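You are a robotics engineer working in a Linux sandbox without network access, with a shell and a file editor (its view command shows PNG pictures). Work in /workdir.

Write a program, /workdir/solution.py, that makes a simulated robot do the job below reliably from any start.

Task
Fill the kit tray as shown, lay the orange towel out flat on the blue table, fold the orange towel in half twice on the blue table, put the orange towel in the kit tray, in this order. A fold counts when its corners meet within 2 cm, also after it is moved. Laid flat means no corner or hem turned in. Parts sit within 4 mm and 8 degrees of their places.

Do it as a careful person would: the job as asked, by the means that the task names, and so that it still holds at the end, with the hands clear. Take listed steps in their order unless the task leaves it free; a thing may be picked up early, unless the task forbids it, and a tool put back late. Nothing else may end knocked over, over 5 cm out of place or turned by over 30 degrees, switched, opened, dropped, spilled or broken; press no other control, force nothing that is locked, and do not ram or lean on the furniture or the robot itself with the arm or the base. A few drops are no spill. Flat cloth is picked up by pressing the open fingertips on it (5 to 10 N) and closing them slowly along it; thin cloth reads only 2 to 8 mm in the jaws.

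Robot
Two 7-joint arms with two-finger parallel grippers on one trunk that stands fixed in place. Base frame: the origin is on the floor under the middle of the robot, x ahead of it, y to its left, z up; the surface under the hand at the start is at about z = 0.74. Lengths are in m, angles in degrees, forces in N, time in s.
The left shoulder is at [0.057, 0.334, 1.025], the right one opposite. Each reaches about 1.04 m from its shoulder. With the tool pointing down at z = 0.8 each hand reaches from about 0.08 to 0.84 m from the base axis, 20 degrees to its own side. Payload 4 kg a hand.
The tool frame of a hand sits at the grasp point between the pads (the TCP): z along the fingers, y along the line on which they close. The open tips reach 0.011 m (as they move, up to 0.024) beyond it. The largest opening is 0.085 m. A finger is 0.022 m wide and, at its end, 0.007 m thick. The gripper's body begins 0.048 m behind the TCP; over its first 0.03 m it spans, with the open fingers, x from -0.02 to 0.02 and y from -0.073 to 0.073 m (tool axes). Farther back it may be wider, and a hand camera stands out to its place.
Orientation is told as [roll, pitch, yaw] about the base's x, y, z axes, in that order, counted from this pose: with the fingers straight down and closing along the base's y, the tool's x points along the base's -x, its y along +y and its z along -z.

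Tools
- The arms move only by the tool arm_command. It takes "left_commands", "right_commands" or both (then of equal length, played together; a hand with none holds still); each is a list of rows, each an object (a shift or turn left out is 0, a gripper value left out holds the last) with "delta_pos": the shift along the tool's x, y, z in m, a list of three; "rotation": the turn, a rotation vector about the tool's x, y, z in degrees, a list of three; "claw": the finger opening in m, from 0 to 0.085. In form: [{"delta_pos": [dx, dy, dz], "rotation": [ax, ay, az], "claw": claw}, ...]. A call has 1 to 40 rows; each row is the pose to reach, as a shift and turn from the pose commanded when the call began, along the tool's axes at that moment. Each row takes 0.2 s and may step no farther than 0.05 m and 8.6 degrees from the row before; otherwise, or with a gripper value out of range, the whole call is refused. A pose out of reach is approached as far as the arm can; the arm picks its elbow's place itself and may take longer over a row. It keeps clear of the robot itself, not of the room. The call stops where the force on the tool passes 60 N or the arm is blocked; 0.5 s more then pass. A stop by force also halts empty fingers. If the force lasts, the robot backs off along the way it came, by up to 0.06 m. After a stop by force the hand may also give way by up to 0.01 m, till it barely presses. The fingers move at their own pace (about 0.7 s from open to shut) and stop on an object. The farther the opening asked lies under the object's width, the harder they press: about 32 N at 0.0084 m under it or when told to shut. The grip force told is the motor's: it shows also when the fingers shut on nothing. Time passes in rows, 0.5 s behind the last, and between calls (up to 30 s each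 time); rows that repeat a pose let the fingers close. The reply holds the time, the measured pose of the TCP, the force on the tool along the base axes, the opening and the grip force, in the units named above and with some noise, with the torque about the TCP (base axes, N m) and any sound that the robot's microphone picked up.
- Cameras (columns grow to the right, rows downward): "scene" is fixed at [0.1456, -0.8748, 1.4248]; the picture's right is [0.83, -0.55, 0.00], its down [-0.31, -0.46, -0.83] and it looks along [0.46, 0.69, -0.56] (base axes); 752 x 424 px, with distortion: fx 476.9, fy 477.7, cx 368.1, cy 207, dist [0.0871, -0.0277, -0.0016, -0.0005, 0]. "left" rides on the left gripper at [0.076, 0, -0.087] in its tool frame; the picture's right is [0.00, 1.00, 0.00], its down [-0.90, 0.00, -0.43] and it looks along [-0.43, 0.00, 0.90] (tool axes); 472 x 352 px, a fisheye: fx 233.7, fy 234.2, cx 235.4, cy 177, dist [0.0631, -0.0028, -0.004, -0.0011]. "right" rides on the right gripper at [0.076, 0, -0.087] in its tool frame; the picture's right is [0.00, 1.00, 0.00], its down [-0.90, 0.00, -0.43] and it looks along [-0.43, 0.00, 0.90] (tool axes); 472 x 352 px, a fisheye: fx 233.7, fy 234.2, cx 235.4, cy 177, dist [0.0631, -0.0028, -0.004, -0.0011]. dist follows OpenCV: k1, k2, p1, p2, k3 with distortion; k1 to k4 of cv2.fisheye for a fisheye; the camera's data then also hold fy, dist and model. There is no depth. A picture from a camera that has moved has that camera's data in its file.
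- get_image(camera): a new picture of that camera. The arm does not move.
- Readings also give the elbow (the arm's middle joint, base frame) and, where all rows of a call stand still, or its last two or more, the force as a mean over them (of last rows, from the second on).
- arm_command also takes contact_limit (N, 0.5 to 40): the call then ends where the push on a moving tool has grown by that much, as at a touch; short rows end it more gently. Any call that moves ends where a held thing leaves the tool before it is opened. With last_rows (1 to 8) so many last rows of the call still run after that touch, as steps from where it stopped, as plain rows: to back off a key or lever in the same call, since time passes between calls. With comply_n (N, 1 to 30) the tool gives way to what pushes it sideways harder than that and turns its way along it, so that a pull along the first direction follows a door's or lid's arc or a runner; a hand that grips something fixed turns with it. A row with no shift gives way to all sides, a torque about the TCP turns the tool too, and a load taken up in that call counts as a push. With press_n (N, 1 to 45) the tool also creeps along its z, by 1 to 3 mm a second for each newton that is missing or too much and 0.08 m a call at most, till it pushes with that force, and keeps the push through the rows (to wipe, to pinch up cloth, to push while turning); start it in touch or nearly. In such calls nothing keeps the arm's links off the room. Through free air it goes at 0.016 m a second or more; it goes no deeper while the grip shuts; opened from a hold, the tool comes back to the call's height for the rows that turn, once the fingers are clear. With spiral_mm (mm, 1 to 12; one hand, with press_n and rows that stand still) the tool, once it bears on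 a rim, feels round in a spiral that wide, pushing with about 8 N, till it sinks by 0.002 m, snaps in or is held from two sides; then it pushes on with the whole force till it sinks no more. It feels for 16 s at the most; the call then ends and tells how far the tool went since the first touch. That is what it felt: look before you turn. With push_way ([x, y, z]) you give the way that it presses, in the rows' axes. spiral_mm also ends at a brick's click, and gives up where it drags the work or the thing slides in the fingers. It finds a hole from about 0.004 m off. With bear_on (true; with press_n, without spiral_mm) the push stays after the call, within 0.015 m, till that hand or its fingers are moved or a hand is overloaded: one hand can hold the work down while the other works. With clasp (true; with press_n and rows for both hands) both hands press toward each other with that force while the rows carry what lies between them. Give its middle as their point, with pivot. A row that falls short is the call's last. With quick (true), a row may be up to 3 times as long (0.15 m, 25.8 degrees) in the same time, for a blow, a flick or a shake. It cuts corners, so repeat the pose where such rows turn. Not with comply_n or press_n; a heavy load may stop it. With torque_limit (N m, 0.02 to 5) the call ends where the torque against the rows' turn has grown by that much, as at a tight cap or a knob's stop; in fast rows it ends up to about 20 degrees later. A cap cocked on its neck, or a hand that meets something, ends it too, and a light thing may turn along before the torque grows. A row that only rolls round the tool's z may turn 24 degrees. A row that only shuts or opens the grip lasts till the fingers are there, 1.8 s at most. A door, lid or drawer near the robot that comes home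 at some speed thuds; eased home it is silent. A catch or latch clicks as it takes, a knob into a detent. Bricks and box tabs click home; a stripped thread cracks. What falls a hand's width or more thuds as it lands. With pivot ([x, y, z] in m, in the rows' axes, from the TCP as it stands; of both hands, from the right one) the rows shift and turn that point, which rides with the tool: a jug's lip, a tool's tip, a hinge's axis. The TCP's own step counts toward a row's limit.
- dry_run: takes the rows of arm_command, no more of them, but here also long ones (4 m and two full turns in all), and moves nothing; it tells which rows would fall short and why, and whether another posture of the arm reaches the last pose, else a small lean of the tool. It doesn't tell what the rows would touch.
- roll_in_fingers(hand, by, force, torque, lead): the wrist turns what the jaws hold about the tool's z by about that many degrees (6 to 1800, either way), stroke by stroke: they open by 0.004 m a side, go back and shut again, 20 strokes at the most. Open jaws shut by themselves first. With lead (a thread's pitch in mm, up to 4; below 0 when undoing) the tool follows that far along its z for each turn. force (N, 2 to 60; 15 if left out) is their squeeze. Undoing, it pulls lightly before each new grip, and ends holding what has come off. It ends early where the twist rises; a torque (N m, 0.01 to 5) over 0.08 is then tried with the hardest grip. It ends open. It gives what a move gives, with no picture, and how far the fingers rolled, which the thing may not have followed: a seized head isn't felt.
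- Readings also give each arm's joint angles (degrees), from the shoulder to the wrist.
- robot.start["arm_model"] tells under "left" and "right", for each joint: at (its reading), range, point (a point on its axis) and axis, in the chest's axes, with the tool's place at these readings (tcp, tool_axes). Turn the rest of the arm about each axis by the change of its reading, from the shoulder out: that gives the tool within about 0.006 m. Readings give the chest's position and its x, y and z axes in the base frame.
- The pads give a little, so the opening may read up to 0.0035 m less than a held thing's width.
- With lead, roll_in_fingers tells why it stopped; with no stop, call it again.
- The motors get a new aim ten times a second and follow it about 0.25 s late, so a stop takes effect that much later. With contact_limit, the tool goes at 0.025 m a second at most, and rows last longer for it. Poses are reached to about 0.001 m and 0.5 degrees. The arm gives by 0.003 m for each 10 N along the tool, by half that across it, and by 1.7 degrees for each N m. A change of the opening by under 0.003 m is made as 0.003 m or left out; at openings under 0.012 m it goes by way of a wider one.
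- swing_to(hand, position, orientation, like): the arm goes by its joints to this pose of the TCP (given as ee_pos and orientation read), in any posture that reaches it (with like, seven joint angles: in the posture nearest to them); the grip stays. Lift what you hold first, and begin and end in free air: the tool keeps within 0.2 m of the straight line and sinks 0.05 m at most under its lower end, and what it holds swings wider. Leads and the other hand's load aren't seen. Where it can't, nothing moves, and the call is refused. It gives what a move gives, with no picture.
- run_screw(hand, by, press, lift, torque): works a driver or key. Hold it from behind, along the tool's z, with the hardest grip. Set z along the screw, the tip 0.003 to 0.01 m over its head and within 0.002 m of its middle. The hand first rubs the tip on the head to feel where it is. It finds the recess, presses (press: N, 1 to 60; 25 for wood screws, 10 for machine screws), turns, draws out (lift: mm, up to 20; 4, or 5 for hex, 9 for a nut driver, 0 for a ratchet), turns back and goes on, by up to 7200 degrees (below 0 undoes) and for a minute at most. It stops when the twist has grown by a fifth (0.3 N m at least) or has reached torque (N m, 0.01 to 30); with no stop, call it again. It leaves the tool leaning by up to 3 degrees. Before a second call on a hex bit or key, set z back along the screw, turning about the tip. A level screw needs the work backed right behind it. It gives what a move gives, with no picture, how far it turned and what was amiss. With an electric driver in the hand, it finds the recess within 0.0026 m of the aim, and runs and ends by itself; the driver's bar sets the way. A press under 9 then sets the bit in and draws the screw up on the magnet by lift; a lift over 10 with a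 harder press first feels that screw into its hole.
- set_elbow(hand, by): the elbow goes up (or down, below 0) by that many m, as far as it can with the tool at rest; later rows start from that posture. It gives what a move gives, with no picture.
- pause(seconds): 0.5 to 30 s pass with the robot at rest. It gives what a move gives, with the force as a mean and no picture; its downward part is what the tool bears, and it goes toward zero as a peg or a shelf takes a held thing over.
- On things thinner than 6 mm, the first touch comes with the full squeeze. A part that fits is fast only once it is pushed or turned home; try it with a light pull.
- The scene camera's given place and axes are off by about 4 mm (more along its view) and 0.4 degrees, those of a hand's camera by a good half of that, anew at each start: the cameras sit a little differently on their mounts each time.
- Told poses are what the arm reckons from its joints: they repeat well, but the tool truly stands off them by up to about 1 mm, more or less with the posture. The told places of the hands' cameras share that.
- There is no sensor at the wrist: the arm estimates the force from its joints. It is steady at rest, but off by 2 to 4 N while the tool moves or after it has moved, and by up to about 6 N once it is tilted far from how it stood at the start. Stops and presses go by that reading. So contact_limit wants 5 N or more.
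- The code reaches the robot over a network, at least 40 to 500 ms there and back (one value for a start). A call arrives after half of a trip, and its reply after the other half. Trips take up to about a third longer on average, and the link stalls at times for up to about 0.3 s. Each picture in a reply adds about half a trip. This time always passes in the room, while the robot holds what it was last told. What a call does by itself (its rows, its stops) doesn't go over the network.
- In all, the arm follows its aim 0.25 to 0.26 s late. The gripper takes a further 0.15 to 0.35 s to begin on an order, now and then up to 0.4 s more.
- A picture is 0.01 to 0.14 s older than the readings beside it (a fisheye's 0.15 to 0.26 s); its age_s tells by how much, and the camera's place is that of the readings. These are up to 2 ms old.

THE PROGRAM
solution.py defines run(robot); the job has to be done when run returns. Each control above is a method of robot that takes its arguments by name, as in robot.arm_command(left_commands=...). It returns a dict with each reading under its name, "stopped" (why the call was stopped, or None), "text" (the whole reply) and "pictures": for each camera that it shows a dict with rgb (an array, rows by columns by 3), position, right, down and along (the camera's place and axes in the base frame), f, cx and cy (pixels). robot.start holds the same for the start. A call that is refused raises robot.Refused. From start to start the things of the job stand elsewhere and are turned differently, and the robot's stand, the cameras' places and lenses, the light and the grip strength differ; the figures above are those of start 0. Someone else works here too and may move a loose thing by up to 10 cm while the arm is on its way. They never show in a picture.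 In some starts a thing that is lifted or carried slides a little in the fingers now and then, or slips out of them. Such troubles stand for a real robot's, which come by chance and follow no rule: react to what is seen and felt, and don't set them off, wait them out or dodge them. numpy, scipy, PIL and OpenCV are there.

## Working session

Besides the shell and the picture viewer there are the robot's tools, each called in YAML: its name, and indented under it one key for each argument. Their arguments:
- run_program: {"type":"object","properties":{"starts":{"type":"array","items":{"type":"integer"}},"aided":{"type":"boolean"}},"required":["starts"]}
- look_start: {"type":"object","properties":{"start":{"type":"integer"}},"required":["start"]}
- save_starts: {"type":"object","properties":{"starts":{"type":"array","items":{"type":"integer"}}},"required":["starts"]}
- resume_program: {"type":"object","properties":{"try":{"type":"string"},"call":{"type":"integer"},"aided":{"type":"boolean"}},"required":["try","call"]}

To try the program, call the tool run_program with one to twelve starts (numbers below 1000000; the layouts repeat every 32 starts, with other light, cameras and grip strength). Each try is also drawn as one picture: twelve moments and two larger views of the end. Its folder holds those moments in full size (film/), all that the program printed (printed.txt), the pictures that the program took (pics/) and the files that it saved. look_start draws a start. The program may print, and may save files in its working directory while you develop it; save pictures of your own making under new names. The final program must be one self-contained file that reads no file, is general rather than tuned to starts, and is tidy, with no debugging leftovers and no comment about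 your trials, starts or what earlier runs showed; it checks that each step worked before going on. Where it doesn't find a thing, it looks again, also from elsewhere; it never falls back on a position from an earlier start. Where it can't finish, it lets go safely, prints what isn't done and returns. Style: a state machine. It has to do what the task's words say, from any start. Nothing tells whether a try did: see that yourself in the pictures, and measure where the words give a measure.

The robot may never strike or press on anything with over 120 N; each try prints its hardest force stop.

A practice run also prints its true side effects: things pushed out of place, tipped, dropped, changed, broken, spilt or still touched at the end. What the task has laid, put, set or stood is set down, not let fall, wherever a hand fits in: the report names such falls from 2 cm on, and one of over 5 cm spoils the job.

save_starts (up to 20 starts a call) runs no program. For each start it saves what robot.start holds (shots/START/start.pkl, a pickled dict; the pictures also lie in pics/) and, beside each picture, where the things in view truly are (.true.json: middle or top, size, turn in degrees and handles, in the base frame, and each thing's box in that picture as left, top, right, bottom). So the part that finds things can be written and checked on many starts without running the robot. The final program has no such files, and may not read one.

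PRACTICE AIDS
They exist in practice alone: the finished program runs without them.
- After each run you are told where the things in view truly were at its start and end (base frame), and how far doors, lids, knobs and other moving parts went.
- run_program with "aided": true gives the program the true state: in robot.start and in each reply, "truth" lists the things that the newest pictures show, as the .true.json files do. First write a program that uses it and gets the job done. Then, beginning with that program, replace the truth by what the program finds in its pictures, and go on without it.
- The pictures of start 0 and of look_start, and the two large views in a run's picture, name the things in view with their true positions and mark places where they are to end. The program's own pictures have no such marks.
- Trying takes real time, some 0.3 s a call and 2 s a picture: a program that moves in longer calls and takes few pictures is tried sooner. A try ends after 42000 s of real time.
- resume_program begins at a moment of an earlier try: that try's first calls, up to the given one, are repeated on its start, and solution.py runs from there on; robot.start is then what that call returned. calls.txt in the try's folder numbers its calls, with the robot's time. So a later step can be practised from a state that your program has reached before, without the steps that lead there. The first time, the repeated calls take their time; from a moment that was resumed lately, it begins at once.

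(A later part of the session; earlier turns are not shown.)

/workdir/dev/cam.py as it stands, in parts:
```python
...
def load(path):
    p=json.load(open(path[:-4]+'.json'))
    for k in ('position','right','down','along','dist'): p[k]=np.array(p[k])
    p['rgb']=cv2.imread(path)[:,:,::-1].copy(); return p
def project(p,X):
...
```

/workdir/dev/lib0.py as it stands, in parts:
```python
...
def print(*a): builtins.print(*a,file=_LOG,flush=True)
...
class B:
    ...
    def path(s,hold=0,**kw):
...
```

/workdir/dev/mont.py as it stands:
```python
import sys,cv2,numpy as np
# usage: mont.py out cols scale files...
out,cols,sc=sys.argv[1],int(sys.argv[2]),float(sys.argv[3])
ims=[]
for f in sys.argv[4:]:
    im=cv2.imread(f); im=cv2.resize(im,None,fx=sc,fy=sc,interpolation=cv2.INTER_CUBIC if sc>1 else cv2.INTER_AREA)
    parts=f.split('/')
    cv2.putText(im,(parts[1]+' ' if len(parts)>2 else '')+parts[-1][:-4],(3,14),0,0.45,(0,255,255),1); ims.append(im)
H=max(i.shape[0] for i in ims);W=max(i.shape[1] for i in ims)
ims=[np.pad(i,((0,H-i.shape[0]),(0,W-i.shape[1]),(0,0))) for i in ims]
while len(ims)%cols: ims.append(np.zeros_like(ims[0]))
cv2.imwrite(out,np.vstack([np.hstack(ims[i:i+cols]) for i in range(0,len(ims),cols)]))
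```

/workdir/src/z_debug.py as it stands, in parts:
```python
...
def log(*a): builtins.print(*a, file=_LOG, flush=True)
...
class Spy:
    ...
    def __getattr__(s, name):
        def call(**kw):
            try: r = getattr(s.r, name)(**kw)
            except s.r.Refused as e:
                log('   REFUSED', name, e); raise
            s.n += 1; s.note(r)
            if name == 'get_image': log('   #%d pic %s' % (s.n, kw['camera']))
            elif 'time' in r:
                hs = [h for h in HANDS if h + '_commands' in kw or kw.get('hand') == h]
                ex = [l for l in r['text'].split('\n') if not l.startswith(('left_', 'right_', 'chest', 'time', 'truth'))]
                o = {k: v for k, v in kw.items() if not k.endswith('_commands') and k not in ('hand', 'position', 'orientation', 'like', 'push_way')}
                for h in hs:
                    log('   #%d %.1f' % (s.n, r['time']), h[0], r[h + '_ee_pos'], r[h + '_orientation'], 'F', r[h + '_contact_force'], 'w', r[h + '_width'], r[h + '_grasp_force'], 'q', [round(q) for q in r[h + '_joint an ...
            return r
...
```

```bash
cd /workdir; for s in 0 1 4 5 6 7 12 13 18 21 26 29; do echo "== $s: $(grep -E 'SETBACK|MOVED|NO PLAN' runs/019_start$s/log.txt | cut -c1-50 | sed 's/SETBACK a move ended early//' | tr '\n' '|')"; done; cut -c1-230 runs/019_start0/log.txt | sed -n 14,56p
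```

```text
== 0:  (out of reach)| (out of reach)| (out of reach)| (out of reach)|
== 1:  (stopped in row 15 (rig| (out of reach)| (stopped in row 6 (righ| (out of reach)| (out of reach)| (out of reach)| (out of reach)|
== 4:  (stopped in row 10 (rig| (stopped in row 10 (rig| (out of reach)|
== 5:  (out of reach)| (out of reach)| (out of reach)| (out of reach)| (out of reach)|
== 6:  (out of reach)| (stopped in row 10 (rig| (out of reach)|
== 7:  (stopped in row 5 (left| (out of reach)| (out of reach)| (out of reach)| (out of reach)| (out of reach)| (out of reach)| (out of reach)| (out of reach)|
== 12: 
== 13:  (out of reach)| (out of reach)| (out of reach)| (out of reach)| (stopped in row 17 (rig| (out of reach)|
== 18:  (out of reach)| (out of reach)| (out of reach)|
== 21:  (out of reach)| (out of reach)| (out of reach)| (out of reach)| (stopped in row 5 (righ|
== 26:  (stopped in row 10 (lef| (stopped in row 4 (righ| (stopped in row 4 (left| (stopped in row 4 (left| (stopped in row 4 (left| (stopped in row 4 (righ| (stopped in row 4 (left| (stopped in row 4 (righ|
== 29:  (out of reach)| (out of reach)| (out of reach)| (stopped in row 8 (left| (stopped in row 5 (left| (stopped in row 4 (left| (stopped in row 5 (righ| (stopped in row 6 (righ| (out of reach)| (out of reach)|
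   #15 pic right
   #16 pic scene
PART gloss bottle [0.771 0.319 0.798] 16.0 0
plan left Pose(p=array([0.771 , 0.319 , 0.8196]), head=np.int64(0), tilt=10, roll=0.0) Pose(p=array([ 0.455 , -0.245 ,  0.8196]), head=-45, tilt=10, roll=0.0) 0.05328868028291251 0.10384993479135776
   #17 34.0 l [0.7704, 0.3195, 0.9096] [-0.1, 9.6, -180.0] F [-0.7, -1.2, 0.0] w 0.0852 0.0 q [1, 56, 1, 43, 0, 72, -1]  ["left joints allow a turn about the tool's z of: [190.0, -190.0]", "right joints allow a turn about the tool
   #17 34.0 r [0.3935, -0.2995, 1.0865] [0.4, 27.9, -179.6] F [-3.4, -0.6, -1.2] w 0.0852 0.2 q [-130, 18, -148, 118, 23, 52, -27]  ["left joints allow a turn about the tool's z of: [190.0, -190.0]", "right joints allow a turn abo
   #18 pic left
   #19 36.5 l [0.7716, 0.3189, 0.8188] [0.2, 10.1, -179.9] F [-1.2, -1.2, 0.3] w 0.0624 0.0 q [1, 60, 0, 51, 0, 59, -1]  ["left joints allow a turn about the tool's z of: [200.0, -200.0]"]
   #20 pic left
   #21 39.3 l [0.7715, 0.3188, 0.819] [0.2, 10.1, -179.9] F [-1.0, -1.0, -0.1] w 0.0367 23.9 q [1, 60, 0, 51, 0, 59, -1]  ["left joints allow a turn about the tool's z of: [200.0, -200.0]"]
   #22 41.0 l [0.7702, 0.319, 0.9488] [0.2, 10.0, -179.9] F [-1.4, 0.2, -1.7] w 0.0367 24.4 q [1, 54, 0, 38, 0, 77, -1]  ["left joints allow a turn about the tool's z of: [190.0, -190.0]"]
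   #23 pic left
   #24 45.5 l [0.4545, -0.2449, 0.9021] [-0.3, 9.8, 134.8] F [-1.3, 0.3, -0.6] w 0.0367 25.1 q [54, 54, -8, 49, 9, 68, -15]  ['left hand out of reach, approached as far as the arm can: row 17 (row 17: the arm would meet the other 
SETBACK a move ended early (out of reach)
   #25 46.9 l [0.4545, -0.2446, 0.9307] [-0.1, 9.7, 134.9] F [-1.5, 1.3, 0.4] w 0.0852 0.1 q [54, 53, -8, 45, 9, 73, -15]  ["left joints allow a turn about the tool's z of: [200.0, -180.0]"]
   #26 pic left
   #27 pic scene
PART gloss bottle [ 0.494 -0.173  0.759] -27.0 90
   #28 pic scene
PART rain repellent bottle [0.522 0.451 0.783] 104.0 0
plan left Pose(p=array([0.522, 0.451, 0.796]), head=np.int64(15), tilt=0, roll=0.0) Pose(p=array([ 0.545, -0.095,  0.796]), head=-45, tilt=0, roll=0.0) 0.028084973778708222 0.028490536882554655
   #29 52.8 l [0.5218, 0.4502, 0.9101] [0.1, 0.4, -165.2] F [-1.3, 0.0, -1.0] w 0.0852 0.1 q [-8, 30, 10, 93, -6, 57, 5]  ["left joints allow a turn about the tool's z of: [230.0, -230.0]", "right joints allow a turn about the too
   #29 52.8 r [0.3936, -0.2996, 1.0869] [0.0, 28.1, 179.9] F [-1.4, -1.3, -0.9] w 0.0852 0.2 q [-130, 18, -148, 118, 23, 52, -27]  ["left joints allow a turn about the tool's z of: [230.0, -230.0]", "right joints allow a turn abou
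   #30 pic left
   #31 55.5 l [0.522, 0.4517, 0.7962] [0.0, -0.1, -164.8] F [-1.4, 0.3, 0.2] w 0.0559 0.0 q [-10, 41, 8, 99, -8, 41, 7]  ["left joints allow a turn about the tool's z of: [230.0, -230.0]"]
   #32 pic left
   #33 58.0 l [0.522, 0.4517, 0.7965] [0.0, -0.1, -164.8] F [-1.6, 0.2, 0.1] w 0.0313 25.2 q [-10, 40, 8, 99, -8, 41, 7]  ["left joints allow a turn about the tool's z of: [230.0, -230.0]"]
   #34 60.4 l [0.5218, 0.4507, 0.9244] [0.0, -0.1, -164.8] F [-0.7, 0.4, -1.8] w 0.0313 24.6 q [-8, 29, 10, 91, -6, 60, 5]  ["left joints allow a turn about the tool's z of: [230.0, -230.0]"]
   #35 pic left
   #36 64.7 l [0.5429, -0.0947, 0.8079] [-0.2, 0.0, 134.9] F [-1.4, 1.3, -0.3] w 0.0313 25.3 q [38, 58, -7, 56, 7, 66, 0]  ["left joints allow a turn about the tool's z of: [200.0, -200.0]"]
   #37 66.8 l [0.5449, -0.0948, 0.7965] [-0.2, 0.0, 135.0] F [0.0, 0.5, 0.4] w 0.0313 24.7 q [38, 59, -7, 56, 7, 65, 0] {'contact_limit': 6} ["left joints allow a turn about the tool's z of: [200.0, -200.0]", "stopped in row 6 (le
   #38 68.3 l [0.5449, -0.0949, 0.7965] [-0.2, 0.0, 135.0] F [-0.1, 0.6, 0.4] w 0.0559 0.0 q [38, 59, -7, 56, 7, 65, 0]  ["left joints allow a turn about the tool's z of: [200.0, -200.0]"]
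   #39 70.0 l [0.5044, -0.0939, 0.9203] [-0.2, 0.1, 135.0] F [-1.5, -0.4, -0.5] w 0.0559 0.0 q [40, 48, -8, 57, 6, 75, -2]  ["left joints allow a turn about the tool's z of: [200.0, -200.0]"]
   #40 pic left
RES rain repellent bottle False [-0.154   0.2992 -0.019 ] [0.74, 0.826] 0 43.0 {'name': 'kit tray', 'top': [0.545, -0.445, 0.744], 'size': [0.242, 0.24], 'yaw': -90.0}
   #41 pic scene
PART rain repellent bottle [ 0.546 -0.095  0.783] 43.0 0
plan right Pose(p=array([ 0.546, -0.095,  0.796]), head=np.int64(30), tilt=0, roll=0.0) Pose(p=array([ 0.7   , -0.3942,  0.802 ]), head=np.float64(0.0), tilt=0, roll=0.0) 0.033344829798442804 0.20553828181403727
   #42 74.9 l [0.3969, 0.2993, 1.0882] [0.3, 27.6, -179.7] F [-1.9, -0.5, -0.6] w 0.0848 0.1 q [17, -16, 6, 118, 8, 50, -15]  ["left joints allow a turn about the tool's z of: [260.0, -250.0]", "right joints allow a turn about the
   #42 74.9 r [0.546, -0.0946, 0.9099] [0.0, -0.1, -149.8] F [0.3, -1.7, 1.2] w 0.0852 0.1 q [-139, -41, -147, 77, -23, 68, 24]  ["left joints allow a turn about the tool's z of: [260.0, -250.0]", "right joints allow a turn about 
   #43 pic right
   #44 76.8 r [0.5458, -0.095, 0.7956] [-0.2, 0.0, -150.3] F [1.6, 0.6, 0.2] w 0.0564 0.0 q [-140, -50, -151, 85, -28, 53, 28]  ["right joints allow a turn about the tool's z of: [230.0, -160.0]"]
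   #45 pic right
```

```bash
cd /workdir; sed -i "s/('left_', 'right_', 'chest', 'time', 'truth')/('left_', 'right_', 'chest', 'time', 'truth', 'left joints', 'right joints')/" src/z_debug.py; sed -i -E "s/\"(left|right) joints allow[^]]*\]\",? ?//g" runs/019*/log.txt; for s in 0 1 4 5 6 7 13 18 21 26 29; do echo "== $s"; grep -B1 SETBACK runs/019_start$s/log.txt | grep '#' | sed -E 's/hand out of reach, approached as far as the arm can//; s/; the commanded pose.*//; s/ w [0-9.]+ [0-9.-]+//' | cut -c4-250 | awk '!seen[substr($0,index($0,"[")+1,4) substr($0,length($0)-20)]++' | head -3; done
```

```text
== 0
#24 45.5 l [0.4545, -0.2449, 0.9021] [-0.3, 9.8, 134.8] F [-1.3, 0.3, -0.6] q [54, 54, -8, 49, 9, 68, -15]  ['left : row 17 (row 17: the arm would meet the other arm; short by 0.034 m and 0.0 degrees)', ]
#79 133.8 r [0.6141, -0.4225, 0.9246] [0.1, 39.8, -120.2] F [-2.4, 0.2, -0.4] q [-175, -68, -94, 85, -96, 117, 132]  ['right : row 18 (row 18: joint 1, 6 at its end (1 is at the shoulder); short by 0.019 m and 0.0 degrees)', ]
#90 151.2 r [0.6188, -0.4551, 0.9267] [0.1, 30.1, -120.5] F [-1.4, -1.7, -1.3] q [-176, -70, -86, 78, -95, 117, 127]  ['right : row 18 (row 18: joint 1, 6 at its end (1 is at the shoulder); short by 0.031 m and 1.0 degrees)', ]
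== 1
#39 72.2 r [0.6131, -0.4137, 0.9316] [-0.1, 10.3, -92.1] F [1.4, -0.3, 0.0] q [-39, 52, -57, 68, 32, 78, 77]  ['heard: thud', 'stopped in row 15 (right hand): the held thing left the tool
#66 116.4 l [0.4705, -0.252, 0.9278] [-0.1, 20.2, 137.1] F [-3.7, -0.3, 2.0] q [55, 47, -5, 60, 10, 54, -19]  ['left : row 13 (row 13: the arm would meet the other arm; short by 0.046 m and 2.0 degrees)', ]
#78 132.1 r [0.5081, -0.196, 0.9217] [-0.2, -0.1, -165.9] F [0.5, 0.1, 1.4] q [-126, -47, -107, 92, -46, 77, 40]  ['heard: thud', 'stopped in row 6 (right hand): the held thing left the tool
== 4
#53 89.3 r [0.6154, -0.1605, 0.9314] [0.0, 10.5, -114.5] F [2.8, -0.9, 2.4] q [-151, -41, -144, 75, -35, 69, 77]  ['heard: thud', 'stopped in row 10 (right hand): the held thing left the tool
#64 102.1 r [0.725, -0.3443, 0.8808] [-0.2, 9.7, -104.6] F [1.4, 1.8, 1.2] q [-174, -61, -137, 46, -46, 85, 100]  ['heard: thud', 'stopped in row 10 (right hand): the held thing left the tool
#104 160.9 r [0.74, -0.3852, 0.8531] [0.0, 10.2, -89.9] F [1.1, 0.4, 1.1] q [-176, -78, -89, 34, -93, 105, 118]  ['right : row 1 (row 1: joint 1 at its end (1 is at the shoulder); short by 0.02 m and 0.0 degrees)', ]
== 5
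#17 32.8 r [0.488, 0.3121, 0.9106] [-0.1, 29.7, -120.0] F [0.4, -1.9, -0.3] q [41, 55, -36, 59, 39, 44, -17]  ['right : row 19 (row 19: the arm would meet the other arm; short by 0.029 m and 0.0 degrees)', ]
#33 41.8 r [0.4804, 0.2751, 0.9401] [-0.2, 29.8, -124.2] F [-0.2, -0.7, -0.5] q [39, 48, -34, 67, 37, 43, -22]  ['left : row 2 (row 2: the arm would meet the other arm; short by 0.022 m and 1.0 degrees)', ]
== 6
#54 91.9 l [0.503, -0.2941, 0.8791] [-0.2, 19.8, 134.8] F [2.1, -0.9, -1.4] q [54, 58, -7, 46, 12, 57, -16]  ['left : row 17 (row 17: the arm would meet the other arm; short by 0.034 m and 0.0 degrees)', ]
#59 98.5 r [0.4276, -0.0717, 1.0357] [-20.1, 22.7, -163.9] F [3.7, -2.5, 2.2] q [-94, -20, -95, 110, -53, 60, 40]  ['stops so far: 1', 'stopped in row 10 (right hand): the arm was blocked (hand on the other arm)
#70 113.4 r [0.7327, -0.5354, 0.8656] [-0.1, 10.3, 135.1] F [-1.1, 0.1, -1.7] q [-175, -76, -88, 47, -81, 90, -1]  ['right : row 16 (row 16: joint 1 at its end (1 is at the shoulder); short by 0.026 m and 0.0 degrees)', 'stops so far: 1']
== 7
#22 48.4 l [0.4922, 0.5431, 0.9494] [0.4, 0.2, -150.1] F [0.1, 1.5, -0.9] q [-16, 28, 16, 88, -9, 64, 4]  ['stopped in row 5 (left hand): the held thing left the tool
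#54 107.9 r [0.4356, 0.2303, 0.9122] [-0.3, 9.0, -125.1] F [-1.9, -0.9, 0.3] q [-112, -53, -144, 54, -32, 72, 17]  ['right : row 14 (row 14: the arm would meet the other arm; short by 0.02 m and 2.0 degrees)', ]
#58 112.9 r [0.4358, 0.2305, 0.93] [-0.2, 9.0, -125.0] F [-1.0, -0.4, -1.9] q [-112, -53, -143, 52, -31, 74, 16]  ['right : row 2 (row 2: the arm would meet the other arm; short by 0.033 m and 3.0 degrees)', ]
== 13
#17 33.9 r [0.5425, 0.318, 0.9107] [0.1, 38.2, -133.0] F [-2.0, 0.4, 0.1] q [48, 53, -17, 62, 35, 32, -31]  ['right : row 19 (row 19: the arm would meet the other arm; short by 0.018 m and 0.0 degrees)', ]
#21 37.6 r [0.5407, 0.3252, 0.9279] [-0.1, 38.5, -133.6] F [-1.0, 1.5, -1.8] q [48, 53, -17, 60, 35, 34, -31]  ['right : row 2 (row 2: the arm would meet the other arm; short by 0.028 m and 1.0 degrees)', ]
#25 40.4 r [0.5385, 0.3287, 0.9296] [-0.1, 38.5, -133.6] F [0.0, -0.2, -1.2] q [49, 53, -17, 59, 35, 34, -31]  ['right : row 2 (row 2: the arm would meet the other arm; short by 0.031 m and 1.0 degrees)', ]
== 18
#54 109.9 l [0.4833, -0.2745, 0.9247] [0.0, 19.8, 138.6] F [2.4, 0.6, -2.1] q [56, 52, -3, 51, 9, 58, -20]  ['left : row 14 (row 14: the arm would meet the other arm; short by 0.034 m and 2.0 degrees)', ]
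#59 114.7 r [0.3961, -0.2966, 1.0877] [0.1, 27.8, 179.9] F [-1.1, -1.4, 1.5] q [-13, -16, -16, 118, -3, 50, -2]  ['right : row 2 (row 2: the arm would meet the other arm; short by 0.038 m and 2.0 degrees)', ]
#85 163.8 l [0.4468, 0.0334, 0.9238] [0.3, 0.0, 129.0] F [1.0, -0.6, 0.0] q [175, -59, 94, 90, 59, 86, -33]  ['left : row 7 (row 7: joint 1 at its end (1 is at the shoulder); short by 0.023 m and 4.0 degrees)', ]
== 21
#17 38.1 r [0.4518, 0.3121, 0.9122] [0.0, 37.1, -119.7] F [0.8, 0.9, 0.5] q [42, 49, -31, 76, 47, 28, -32]  ['right : row 18 (row 18: the arm would meet the other arm; short by 0.021 m and 0.0 degrees)', ]
#21 41.1 r [0.4524, 0.3109, 0.9232] [-0.4, 37.6, -119.7] F [2.6, -0.4, -3.5] q [41, 48, -32, 76, 46, 28, -30]  ['right : row 2 (row 2: the arm would meet the other arm; short by 0.039 m and 1.0 degrees)', ]
#33 50.7 r [0.4338, 0.2403, 0.8955] [-5.2, 26.3, -129.7] F [-0.3, -4.4, -17.2] q [37, 46, -34, 80, 38, 36, -31]  ['stops so far: 1, the hardest at 74 N', 'stopped in row 5 (right hand): the force on the tool passed its limit at 74 N (the readings 
== 26
#84 126.0 r [0.433, 0.0098, 1.0115] [-3.8, 25.8, -152.5] F [3.4, 2.2, 3.5] q [3, 20, -54, 104, 35, 42, -46]  ['stops so far: 1, the hardest at 73 N', 'stopped in row 10 (left hand): the force on the tool passed its limit at 73 N (the readings are 
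#88 129.3 r [0.4279, 0.0801, 1.0178] [-5.1, 26.4, -145.7] F [-7.1, -5.4, 7.6] q [12, 27, -54, 96, 39, 46, -45]  ['stops so far: 2, the hardest at 78 N', 'stopped in row 4 (right hand): the force on the tool passed its limit at 78 N (the readings a
#92 132.1 r [0.4253, 0.1338, 1.0216] [-5.8, 27.5, -140.6] F [-1.9, -5.1, 5.6] q [18, 31, -54, 90, 41, 47, -42]  ['stops so far: 3, the hardest at 78 N', 'stopped in row 4 (left hand): the force on the tool passed its limit at 73 N (the readings ar
== 29
#39 78.9 l [0.4753, -0.2581, 0.9284] [0.2, 20.1, 137.8] F [-0.4, 0.5, -2.4] q [54, 49, -7, 57, 13, 55, -21]  ['left : row 15 (row 15: the arm would meet the other arm; short by 0.041 m and 3.0 degrees)', ]
#65 124.9 l [0.4728, -0.2538, 0.9246] [-0.2, 19.9, 137.4] F [-1.1, -0.4, -3.9] q [64, 48, 18, 60, -11, 54, -7]  ['left : row 14 (row 14: the arm would meet the other arm; short by 0.045 m and 2.0 degrees)', ]
#70 130.1 r [0.3951, -0.2947, 1.0861] [0.4, 27.8, -179.2] F [-2.4, -2.6, 0.3] q [-129, 18, -147, 118, 22, 52, -27]  ['right : row 2 (row 2: the arm would meet the other arm; short by 0.039 m and 3.0 degrees)', ]
```

```bash
cd /workdir; grep -H "held thing" runs/019*/log.txt | sed -E 's/; the commanded pose.*//; s/ q \[[^]]*\]//; s/runs.019_//' | cut -c1-220; for s in 0 1 4 5 6 7 12 13 18 21 26 29; do echo "== $s"; python3 - <<E
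import re
L=open('runs/019_start$s/log.txt').read().split('\n')
o=''
for i,l in enumerate(L):
    v=lambda l:[[float(x) for x in m.split()] for m in re.findall(r'\[([-\d. ,e]+)\]',l.replace(',',' '))]
    if l.startswith('PART'): nm=l.split()[1]
    if l.startswith('above'):
        a,b=v(l); o=nm+' off %.1f %.1f z %.3f tilt %s'%((a[0]-b[0])*1e3,(a[1]-b[1])*1e3,a[2],l.split(']')[1].split()[0])
    if l.startswith('depth'): o+=' depth %.1f'%(v(l)[0][2]*1e3)+' F'+L[i-1].split('F')[1].split(' w')[0]
    if l.startswith('spiral'): o+=' spiral '+str([round(x*1e3,1) for x in v(l)[0]])+' %.0fs '%(float(L[i-1].split()[1])-float(L[i-3].split()[1]))+L[i-1].split('}')[1][:0]
    if l.startswith('RES') and 'True' in l: print(o,'->',v(l)[1]); o=''
E
done; grep -h spiral_mm runs/019*/log.txt | sed 's/.*} //' | cut -c1-330| sort | uniq | awk 'NR%4==0'
```

```text
start1/log.txt:   #39 72.2 r [0.6131, -0.4137, 0.9316] [-0.1, 10.3, -92.1] F [1.4, -0.3, 0.0] w 0.0213 0.1  ['heard: thud', 'stopped in row 15 (right hand): the held thing left the tool
start1/log.txt:SETBACK a move ended early (stopped in row 15 (right hand): the held thing left the tool
start1/log.txt:   #78 132.1 r [0.5081, -0.196, 0.9217] [-0.2, -0.1, -165.9] F [0.5, 0.1, 1.4] w 0.0428 0.1  ['heard: thud', 'stopped in row 6 (right hand): the held thing left the tool
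start1/log.txt:SETBACK a move ended early (stopped in row 6 (right hand): the held thing left the tool
start13/log.txt:   #85 145.0 r [0.7721, -0.3866, 0.8746] [0.0, 20.1, -120.1] F [-1.6, 1.2, -2.5] w 0.0437 0.0  ['heard: thud', 'stopped in row 17 (right hand): the held thing left the tool
start13/log.txt:SETBACK a move ended early (stopped in row 17 (right hand): the held thing left the tool
start4/log.txt:   #53 89.3 r [0.6154, -0.1605, 0.9314] [0.0, 10.5, -114.5] F [2.8, -0.9, 2.4] w 0.02 0.1  ['heard: thud', 'stopped in row 10 (right hand): the held thing left the tool
start4/log.txt:SETBACK a move ended early (stopped in row 10 (right hand): the held thing left the tool
start4/log.txt:   #64 102.1 r [0.725, -0.3443, 0.8808] [-0.2, 9.7, -104.6] F [1.4, 1.8, 1.2] w 0.0232 0.4  ['heard: thud', 'stopped in row 10 (right hand): the held thing left the tool
start4/log.txt:SETBACK a move ended early (stopped in row 10 (right hand): the held thing left the tool
start7/log.txt:   #22 48.4 l [0.4922, 0.5431, 0.9494] [0.4, 0.2, -150.1] F [0.1, 1.5, -0.9] w 0.0281 0.0  ['stopped in row 5 (left hand): the held thing left the tool
start7/log.txt:SETBACK a move ended early (stopped in row 5 (left hand): the held thing left the tool
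== 0
rain off 0.0 0.2 z 0.822 tilt 0 depth 2.2 F [-1.4, -0.5, 2.1] -> [0.748, 0.834]
scent off 0.0 -0.6 z 0.812 tilt 1 depth 1.6 F [-0.8, 0.1, 0.5] -> [0.748, 0.814]
wax off 4.0 -1.0 z 0.807 tilt 0 depth 17.8 F [-1.8, -0.9, -0.6] spiral [-0.9, -0.1, -1.7] 3s  -> [0.748, 0.796]
== 1
gloss off 1.0 0.5 z 0.840 tilt 0 depth 0.5 F [-0.7, 0.4, 3.1] -> [0.748, 0.865]
rain off -4.0 1.2 z 0.822 tilt 0 depth 24.4 F [0.8, -0.7, 1.7] spiral [2.1, -2.4, 2.4] 6s  -> [0.748, 0.834]
== 4
gloss off 2.0 4.5 z 0.837 tilt 0 depth 24.7 F [0.6, 0.5, 2.0] spiral [-0.4, -4.5, 2.7] 6s  -> [0.748, 0.865]
rain off -1.0 -0.8 z 0.823 tilt 0 depth -1.2 F [0.1, 0.3, 5.0] -> [0.748, 0.834]
== 5
rain off 3.0 -1.8 z 0.822 tilt 0 depth 2.2 F [-0.1, 0.0, 1.5] -> [0.748, 0.834]
scent off 0.0 -0.6 z 0.814 tilt 1 depth 22.3 F [-0.1, -0.6, 1.6] spiral [1.0, 0.4, 0.1] 4s  -> [0.748, 0.814]
wax off 0.0 0.0 z 0.804 tilt 0 depth 1.0 F [1.2, -0.7, 1.6] -> [0.748, 0.796]
applicator off -2.0 -0.5 z 0.803 tilt 0 depth 2.8 F [1.0, 0.1, 1.3] -> [0.748, 0.8]
== 6
gloss off 0.0 -0.5 z 0.837 tilt 1 depth 2.3 F [-0.5, -1.8, -0.7] -> [0.748, 0.865]
rain off -1.0 1.2 z 0.822 tilt 0 depth 1.6 F [0.1, -1.0, -0.4] -> [0.748, 0.834]
== 7
gloss off 0.0 0.5 z 0.835 tilt 0 depth 3.0 F [-0.9, 1.4, 1.0] -> [0.748, 0.865]
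scent off 0.0 1.4 z 0.813 tilt 0 depth 0.9 F [-0.3, -0.5, 1.1] -> [0.748, 0.814]
applicator off 0.0 -0.5 z 0.805 tilt 0 depth 1.8 F [0.2, -0.3, 0.0] -> [0.748, 0.8]
== 12
gloss off 0.0 1.5 z 0.832 tilt 1 depth 7.4 F [-0.2, 0.2, -1.2] spiral [0.1, -6.9, 7.4] 17s  -> [0.748, 0.865]
scent off -1.0 0.4 z 0.811 tilt 0 depth 24.5 F [-0.9, 0.2, -0.1] spiral [-2.4, -4.2, 2.5] 6s  -> [0.748, 0.814]
wax off 1.0 -3.0 z 0.801 tilt 1 depth 24.7 F [0.1, -0.2, 1.5] spiral [-3.0, -0.3, 2.8] 5s  -> [0.748, 0.796]
== 13
rain off 0.0 3.2 z 0.821 tilt 1 depth 24.1 F [0.8, 0.6, -0.6] spiral [-2.9, 5.5, 2.9] 8s  -> [0.748, 0.834]
scent off 3.0 -0.6 z 0.812 tilt 0 depth 23.7 F [0.1, 1.0, 0.1] spiral [-0.2, -6.6, 23.7] 17s  -> [0.77, 0.836]
wax off 3.0 -1.0 z 0.805 tilt 0 depth 20.6 F [0.4, 1.6, -2.5] spiral [1.5, 3.1, -0.4] 19s  -> [0.748, 0.796]
== 18
gloss off 0.0 0.5 z 0.838 tilt 0 depth 2.5 F [2.0, -0.4, 0.8] -> [0.748, 0.865]
rain off 0.0 0.2 z 0.821 tilt 0 depth 2.0 F [-0.4, 0.3, 0.4] -> [0.748, 0.834]
wax off -1.0 0.0 z 0.803 tilt 0 depth 1.7 F [-0.2, -1.5, 2.5] -> [0.748, 0.796]
== 21
rain off 3.0 -0.8 z 0.821 tilt 0 depth 2.1 F [1.7, -0.3, 0.1] -> [0.748, 0.834]
scent off -2.0 -4.6 z 0.811 tilt 0 depth 24.7 F [1.4, 1.1, 1.8] spiral [3.2, 2.1, 2.7] 8s  -> [0.748, 0.814]
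wax off -4.0 2.0 z 0.803 tilt 0 depth 24.3 F [1.1, 0.4, 0.6] spiral [1.4, -1.0, 2.5] 6s  -> [0.748, 0.796]
applicator off 0.0 1.5 z 0.804 tilt 0 depth 21.8 F [0.4, 0.5, -1.0] spiral [-0.8, -0.5, 1.6] 4s  -> [0.748, 0.8]
== 26
gloss off 0.0 0.5 z 0.837 tilt 0 depth 2.5 F [-0.8, -2.4, 5.0] -> [0.748, 0.865]
applicator off -253.0 485.5 z 0.754 tilt 90 depth -6.2 F [-1.6, -0.2, 6.4] -> [0.74, 0.768]
== 29
gloss off 0.0 0.5 z 0.839 tilt 1 depth 1.9 F [-1.7, -2.5, 2.2] -> [0.748, 0.865]
rain off -2.0 0.2 z 0.823 tilt 0 depth 2.4 F [-1.8, -2.5, 2.0] -> [0.748, 0.834]
['the right tool went since the first touch: [-0.0004, -0.0065, 0.0001]']
['the right tool went since the first touch: [-0.0039, -0.0003, -0.0219]', 'stopped in row 2 (right hand): it sank and bears again, or is held from two sides; the commanded pose is now the measured one']
['the right tool went since the first touch: [0.0012, -0.0012, -0.0217]', 'stops so far: 1, the hardest at 74 N', 'stopped in row 2 (right hand): it sank and bears again, or is held from two sides; the commanded pose is now the measured one']
```

```bash
cd /workdir
python3 - <<'E'
import pickle,glob,numpy as np
for d in sorted(glob.glob('runs/019*')):
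    T=pickle.load(open(d+'/truths.pkl','rb')); ks=sorted(T)
    print(d,[ (n,np.round(np.array(T[16][n]['centre'])-T[0][n]['centre'],3).tolist()) for n in T[0] if 'centre' in T[0][n] and np.abs(np.array(T[16][n]['centre'])-T[0][n]['centre']).max()>.003], T[ks[-1]].get('leaflet',{}).get('centre'),T[ks[-1]].get('leaflet',{}).get('yaw'),T[ks[-1]].get('leaflet',{}).get('size'),T[0]['blue table_top']['top'])
print(T[ks[-1]].keys())
E
ls runs/019_start5/pics | grep png | head -20 | tr '\n' ' '; python3 dev/mont.py view/a.png 3 1 runs/019_start{0,1,4,5,6,7,12,13,18,21,26,29}/pics/004_left.png
```

```text
runs/019_start0 [] [0.888, -0.408, 0.873] -94.0 [0.42, 0.193, 0.265] [0.744, -0.11, 0.74]
runs/019_start1 [] [0.917, -0.493, 0.873] -86.0 [0.42, 0.193, 0.265] [0.744, -0.16, 0.74]
runs/019_start12 [] [1.054, -0.472, 0.873] -72.0 [0.42, 0.193, 0.265] [0.844, -0.11, 0.74]
runs/019_start13 [] [1.009, -0.366, 0.873] -79.0 [0.42, 0.193, 0.265] [0.844, -0.01, 0.74]
runs/019_start18 [] [0.925, -0.591, 0.873] -73.0 [0.42, 0.193, 0.265] [0.744, -0.21, 0.74]
runs/019_start21 [] [0.988, -0.274, 0.873] -86.0 [0.42, 0.193, 0.265] [0.744, 0.04, 0.74]
runs/019_start26 [] [1.041, -0.394, 0.873] -97.0 [0.42, 0.193, 0.265] [0.844, -0.11, 0.74]
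runs/019_start29 [] [0.887, -0.529, 0.873] -97.0 [0.42, 0.193, 0.265] [0.744, -0.16, 0.74]
runs/019_start4 [] [0.938, -0.45, 0.873] -92.0 [0.42, 0.193, 0.265] [0.794, -0.06, 0.74]
runs/019_start5 [] [0.988, -0.376, 0.873] -93.0 [0.42, 0.193, 0.265] [0.794, -0.01, 0.74]
runs/019_start6 [] [0.965, -0.527, 0.873] -91.0 [0.42, 0.193, 0.265] [0.794, -0.16, 0.74]
runs/019_start7 [] [0.909, -0.284, 0.873] -98.0 [0.42, 0.193, 0.265] [0.744, -0.01, 0.74]
dict_keys(['gloss bottle', 'rain repellent bottle', 'scent vial', 'wax pot', 'applicator block', 'orange towel', 'blue table_top', 'kit tray_top', 'kit tray', 'leaflet', 'folded t-shirt'])
000_left.png 000_right.png 000_scene.png 006_left.png 007_right.png 008_scene.png 011_right.png 015_right.png 018_right.png 019_scene.png 023_right.png 024_scene.png 027_right.png 028_scene.png 031_right.png 032_scene.png 035_right.png 036_scene.png 039_left.png 040_scene.png [ WARN:0@0.010] global loadsave.cpp:275 findDecoder imread_('runs/019_start0/pics/004_left.png'): can't open/read file: check file path/integrity
Traceback (most recent call last):
  File "/workdir/dev/mont.py", line 6, in <module>
    im=cv2.imread(f); im=cv2.resize(im,None,fx=sc,fy=sc,interpolation=cv2.INTER_CUBIC if sc>1 else cv2.INTER_AREA)
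                         ~~~~~~~~~~^^^^^^^^^^^^^^^^^^^^^^^^^^^^^^^^^^^^^^^^^^^^^^^^^^^^^^^^^^^^^^^^^^^^^^^^^^^^^^^
cv2.error: OpenCV(4.12.0) /io/opencv/modules/imgproc/src/resize.cpp:4208: error: (-215:Assertion failed) !ssize.empty() in function 'resize'
```

View /workdir/view/a.png

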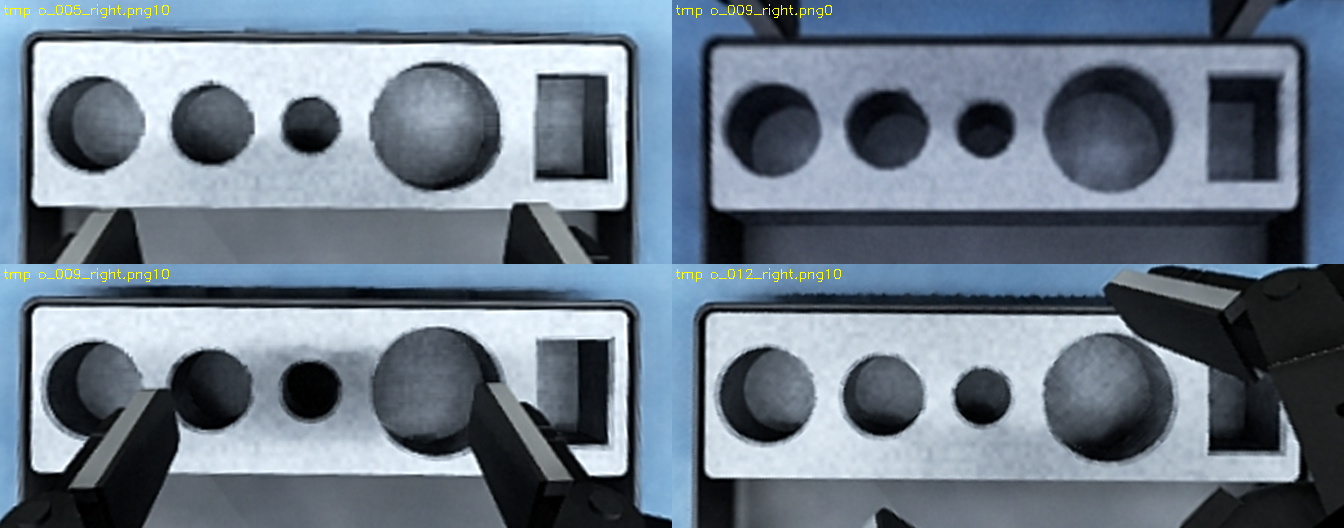

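```bash
cd /workdir; rm view/a.png; python3 dev/mont.py view/a.png 3 1 $(for s in 0 1 4 5 6 7 12 13 18 21 26 29; do ls runs/019_start$s/pics/*_left.png | sed -n 2p; done); head -8 runs/019_start5/calls.txt | cut -c1-100
```

```text
1 1.1 s pause
2 9.1 s swing_to
3 17.5 s swing_to
4 17.6 s get_image
5 17.8 s get_image
6 18.0 s get_image
7 20.5 s arm_command
8 21.3 s arm_command
```

View /workdir/view/a.png

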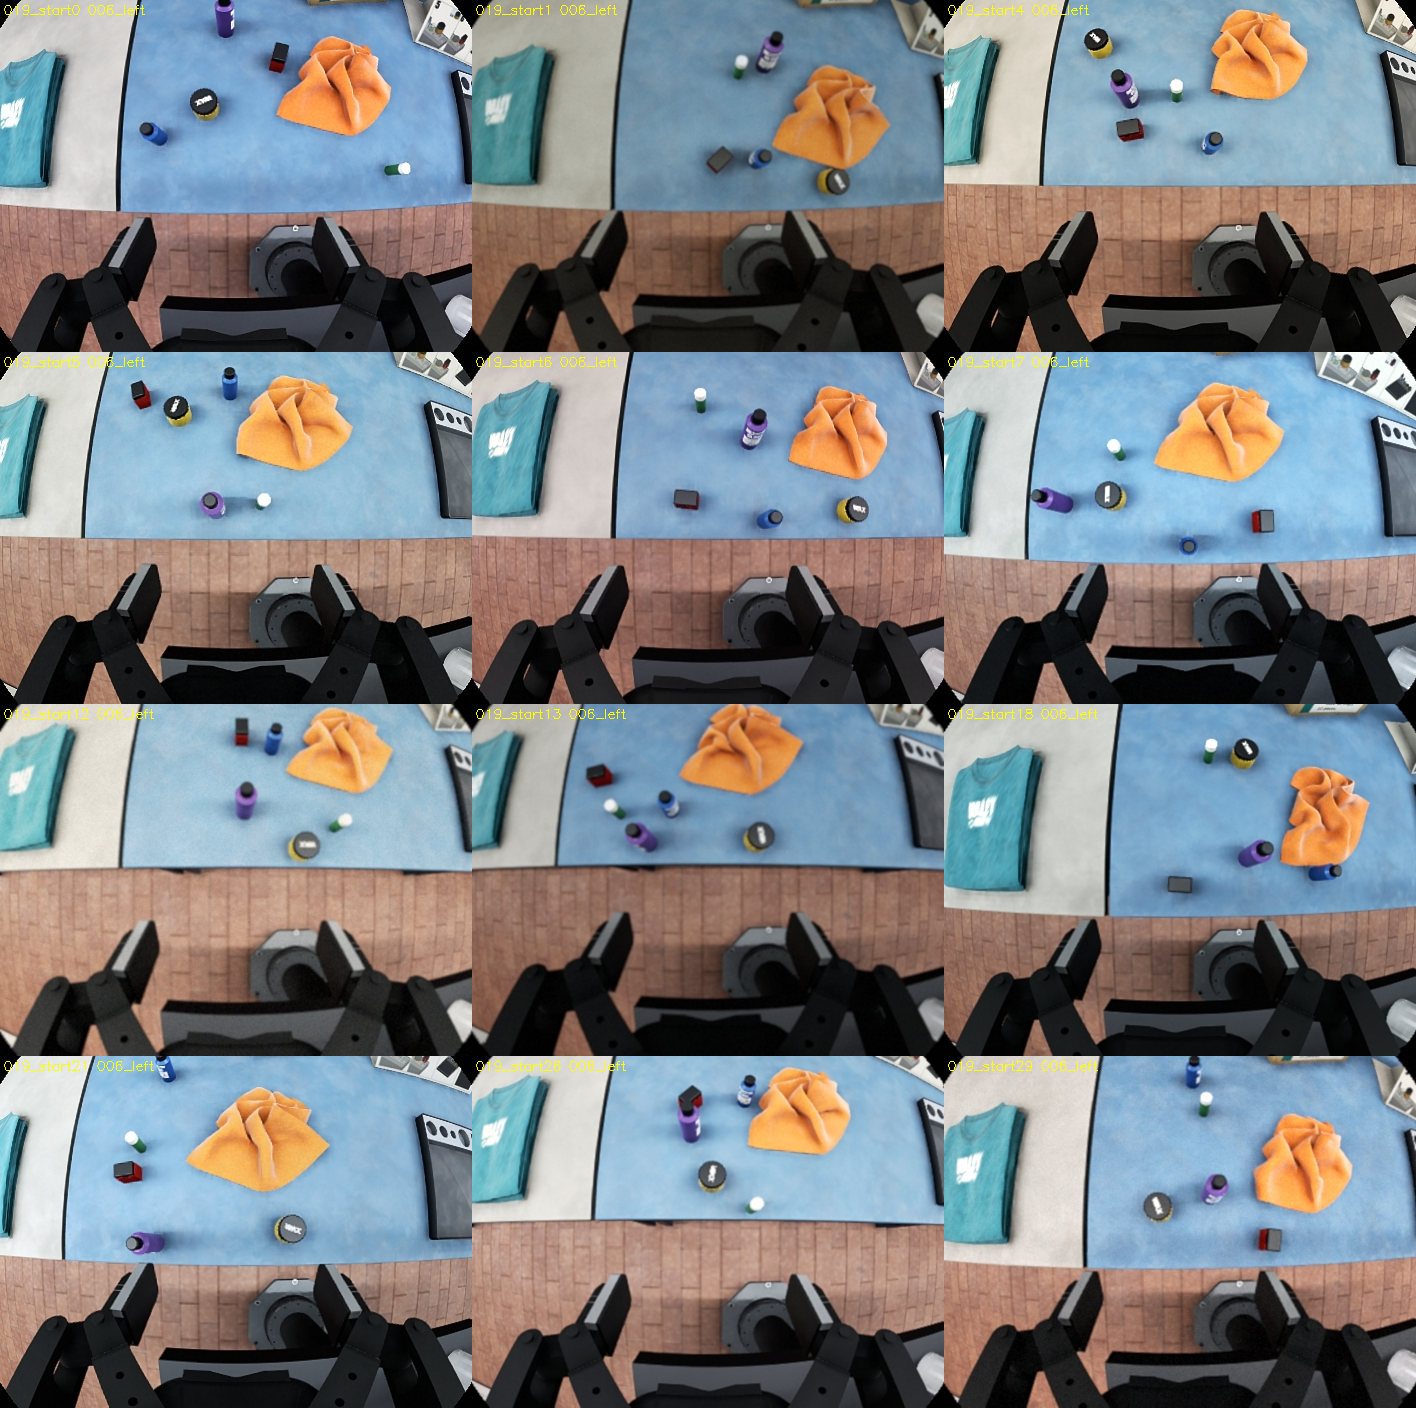

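```bash
cd /workdir; rm view/a.png; cat > dev/data.py <<'E'
import glob,pickle,os,re,numpy as np
def frames(pattern):
    """yields (png path, truth dict, call number) for every picture taken by aided runs"""
    for d in sorted(glob.glob('runs/'+pattern)):
        if not os.path.exists(d+'/truths.pkl'): continue
        T=pickle.load(open(d+'/truths.pkl','rb')); ks=sorted(T)[1:]
        fs=[f for f in sorted(glob.glob(d+'/pics/*.png'),key=lambda f:int(os.path.basename(f).split('_')[0])) if '/000_' not in f]
        assert len(fs)==len(ks),(d,len(fs),len(ks))
        for f,k in zip(fs,ks): yield f,T[k],k
E
cat > /tmp/p.py <<'E'
import sys; sys.path.insert(0,'dev')
from cam import *; from data import *
names=['gloss bottle','rain repellent bottle','scent vial','wax pot','applicator block']
C={n:[] for n in names}
for f,T,k in frames('019*'):
    if 'scene' in f: continue
    p=json.load(open(f[:-4]+'.json')); p={k:np.array(v) if isinstance(v,list) else v for k,v in p.items()}
    for n in names:
        c=np.array(T[n]['centre']); d=c-p['position']; D=np.linalg.norm(d); uv=project(p,c)
        if 50<uv[0]<420 and 40<uv[1]<190 and D<0.3 and (T[n]['tilt']>45 or -d[2]/D<0.8): C[n].append((D,f,uv,T[n]['tilt']))
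rows=[]
for n in names:
    seen=set();r=[]
    for D,f,uv,t in sorted(C[n],key=lambda t:t[0]-0.1*(t[3]>45)):
        if f.split('/')[1] in seen: continue
        seen.add(f.split('/')[1]); im=cv2.imread(f)
        s=int((34 if n[0]=='g' else 26)/D)
        r.append(cv2.resize(cv2.getRectSubPix(im,(s,s),tuple(map(float,uv))),(200,200),interpolation=cv2.INTER_CUBIC))
    rows.append(np.hstack((r+[r[0]*0]*7)[:7]))
cv2.imwrite('view/a.png',np.vstack(rows))
E
python3 /tmp/p.py
```

```text
(no output)
```

View /workdir/view/a.png

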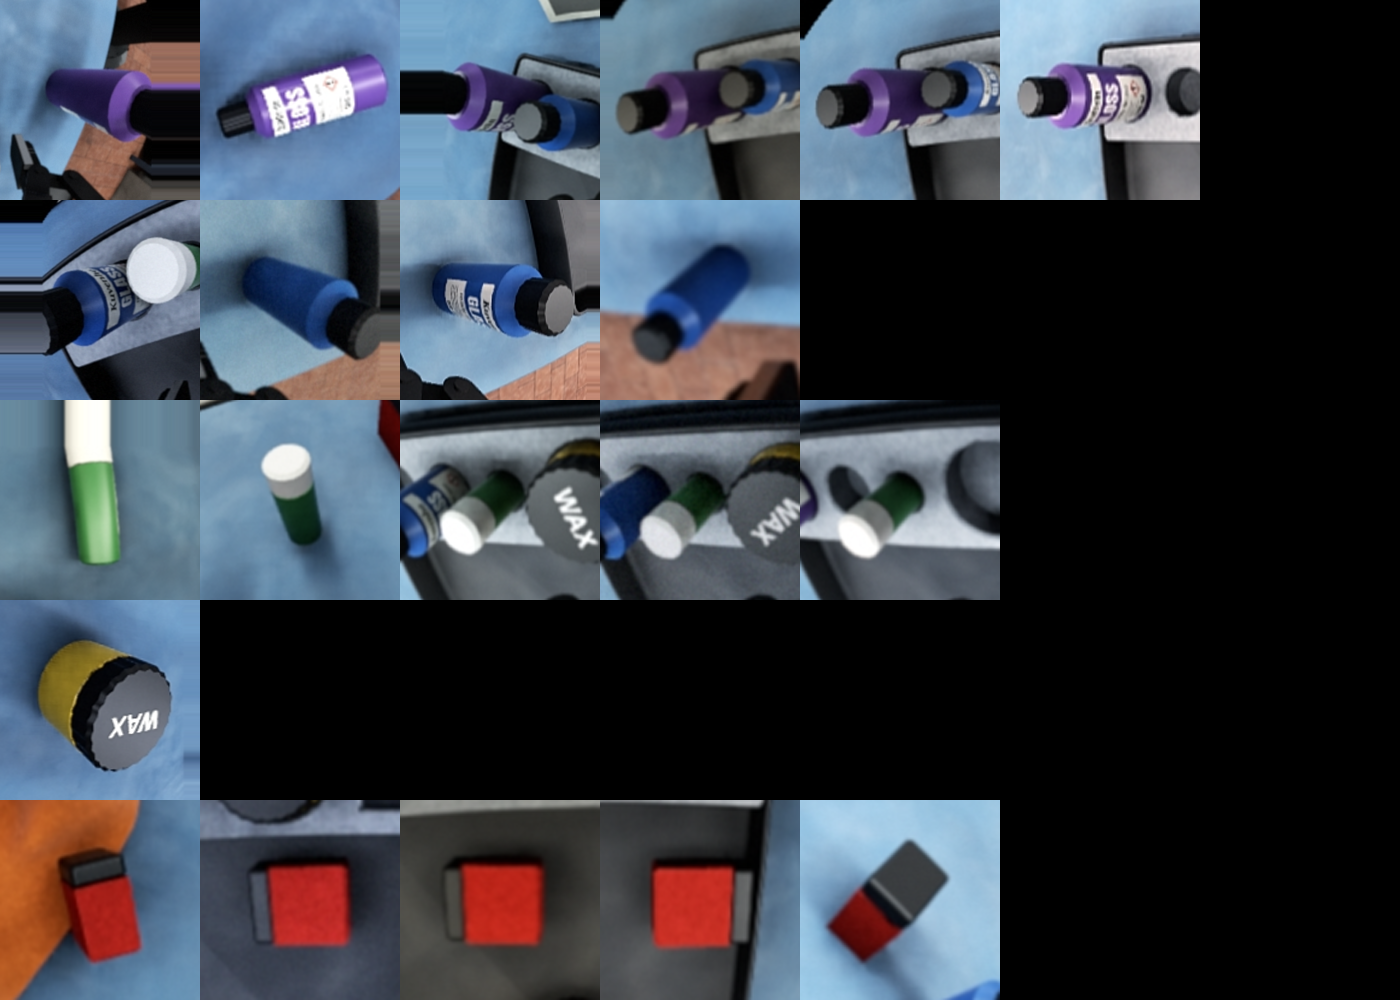

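```bash
cd /workdir; rm view/a.png; cat > /tmp/p.py <<'E'
import sys; sys.path.insert(0,'dev')
from cam import *; from data import *
# hue/sat density of all pixels whose ray meets the table's work area, raw and balanced on the table colour
def rays(p):
    v,u=np.mgrid[:352,:472]; a=(u-p['cx'])/p['f']; b=(v-p['cy'])/p['fy']; r=np.hypot(a,b)+1e-9; k=p['dist']
    t=np.linspace(0,1.4,200); t2=t*t; th=np.interp(r,t*(1+t2*(k[0]+t2*(k[1]+t2*(k[2]+t2*k[3])))),t)
    return (np.sin(th)*a/r)[...,None]*p['right']+(np.sin(th)*b/r)[...,None]*p['down']+np.cos(th)[...,None]*p['along'],th
H=np.zeros((3,180,64)); cols=[]; dark=np.zeros((352,472)); nd=0; vig=[]
for i,(f,T,k) in enumerate(frames('019*')):
    if 'scene' in f: continue
    p=load(f); d,th=rays(p); s=(0.74-p['position'][2])/np.minimum(d[...,2],-1e-3); X=p['position']+d*s[...,None]; t=T['blue table_top']['top']
    ok=(X[...,0]>t[0]-.36)&(X[...,0]<t[0]+.02)&(abs(X[...,1]-t[1])<.62); ok[215:]=False
    rgb=cv2.GaussianBlur(p['rgb'],(0,0),.6).astype(np.float32)/255; hsv=cv2.cvtColor(rgb,cv2.COLOR_RGB2HSV)
    if k<6: vig.append((round(float(th[(rgb.max(2)>.25)].max()),3),p['f'],p['rgb'].shape[1]))
    tb=ok&(abs(hsv[...,0]-208)<25)&(hsv[...,1]>.15)&(hsv[...,2]>.25)
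    if tb.sum()<500: print('few',f); continue
    m=np.median(rgb[tb],0); cols.append((f.split('/')[1]+f[-9:-4],m))
    h2=cv2.cvtColor(rgb*(np.float32([.45,.61,.79])/m),cv2.COLOR_RGB2HSV)
    for j,h in enumerate((hsv,h2)):
        q=h[ok&(h[...,2]>.15)]; H[j]+=np.histogram2d(q[:,0],q[:,1],(180,64),((0,360),(0,1.001)))[0]
    q=h2[ok&((abs(h2[...,0]-215)<25)|(h2[...,1]<.2))]; H[2]+=np.histogram2d(q[:,2],q[:,1],(180,64),((0,1.2),(0,1.001)))[0]
import collections
D=collections.defaultdict(list)
for k,m in cols: D[k].append(m)
for k,v in list(D.items())[::2]:
    v=np.array(v); print(k,v.mean(0).round(2),'r/b',(v[:,0]/v[:,2]).min().round(2),(v[:,0]/v[:,2]).max().round(2),'b',v[:,2].min().round(2),v[:,2].max().round(2))
print(vig[::2])
ims=[]
for j in range(3):
    im=cv2.applyColorMap(np.clip(np.log10(H[j].T[::-1]+1)*45,0,255).astype(np.uint8),cv2.COLORMAP_JET); im=cv2.resize(im,(1080,256),interpolation=0)
    for a in range(0,360,30): cv2.putText(im,'|%s'%(a if j<2 else round(a/300,1)),(a*3,250),0,.4,(255,255,255))
    for a in range(1,10): cv2.putText(im,'_.%d'%a,(0,int(256-a*25.6)),0,.4,(255,255,255))
    ims.append(im)
cv2.imwrite('view/a.png',np.vstack(ims))
E
python3 /tmp/p.py
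```

```text
few runs/019_start29/pics/044_left.png
019_start0_left [0.42 0.57 0.73] r/b 0.54 0.59 b 0.64 0.83
019_start1_left [0.39 0.51 0.6 ] r/b 0.63 0.66 b 0.53 0.65
019_start12_left [0.58 0.71 0.79] r/b 0.7 0.75 b 0.72 0.89
019_start13_left [0.45 0.6  0.74] r/b 0.6 0.62 b 0.71 0.76
019_start18_left [0.39 0.55 0.69] r/b 0.54 0.59 b 0.6 0.79
019_start21_left [0.56 0.73 0.86] r/b 0.62 0.68 b 0.81 0.99
019_start26_left [0.56 0.72 0.84] r/b 0.65 0.7 b 0.76 0.95
019_start29_left [0.49 0.63 0.76] r/b 0.63 0.67 b 0.7 0.83
019_start4_left [0.51 0.64 0.73] r/b 0.68 0.73 b 0.67 0.79
019_start5_left [0.51 0.67 0.79] r/b 0.62 0.69 b 0.72 0.84
019_start6_left [0.45 0.59 0.72] r/b 0.62 0.66 b 0.69 0.78
019_start7_left [0.51 0.71 0.85] r/b 0.57 0.62 b 0.79 0.95
[(1.122, 233.7, 472), (1.124, 233.7, 472), (1.126, 233.7, 472), (1.125, 233.7, 472), (1.123, 233.7, 472), (1.122, 233.7, 472), (1.124, 233.7, 472), (1.125, 233.7, 472), (1.122, 233.7, 472), (1.122, 233.7, 472), (1.122, 233.7, 472), (1.123, 233.7, 472)]
```

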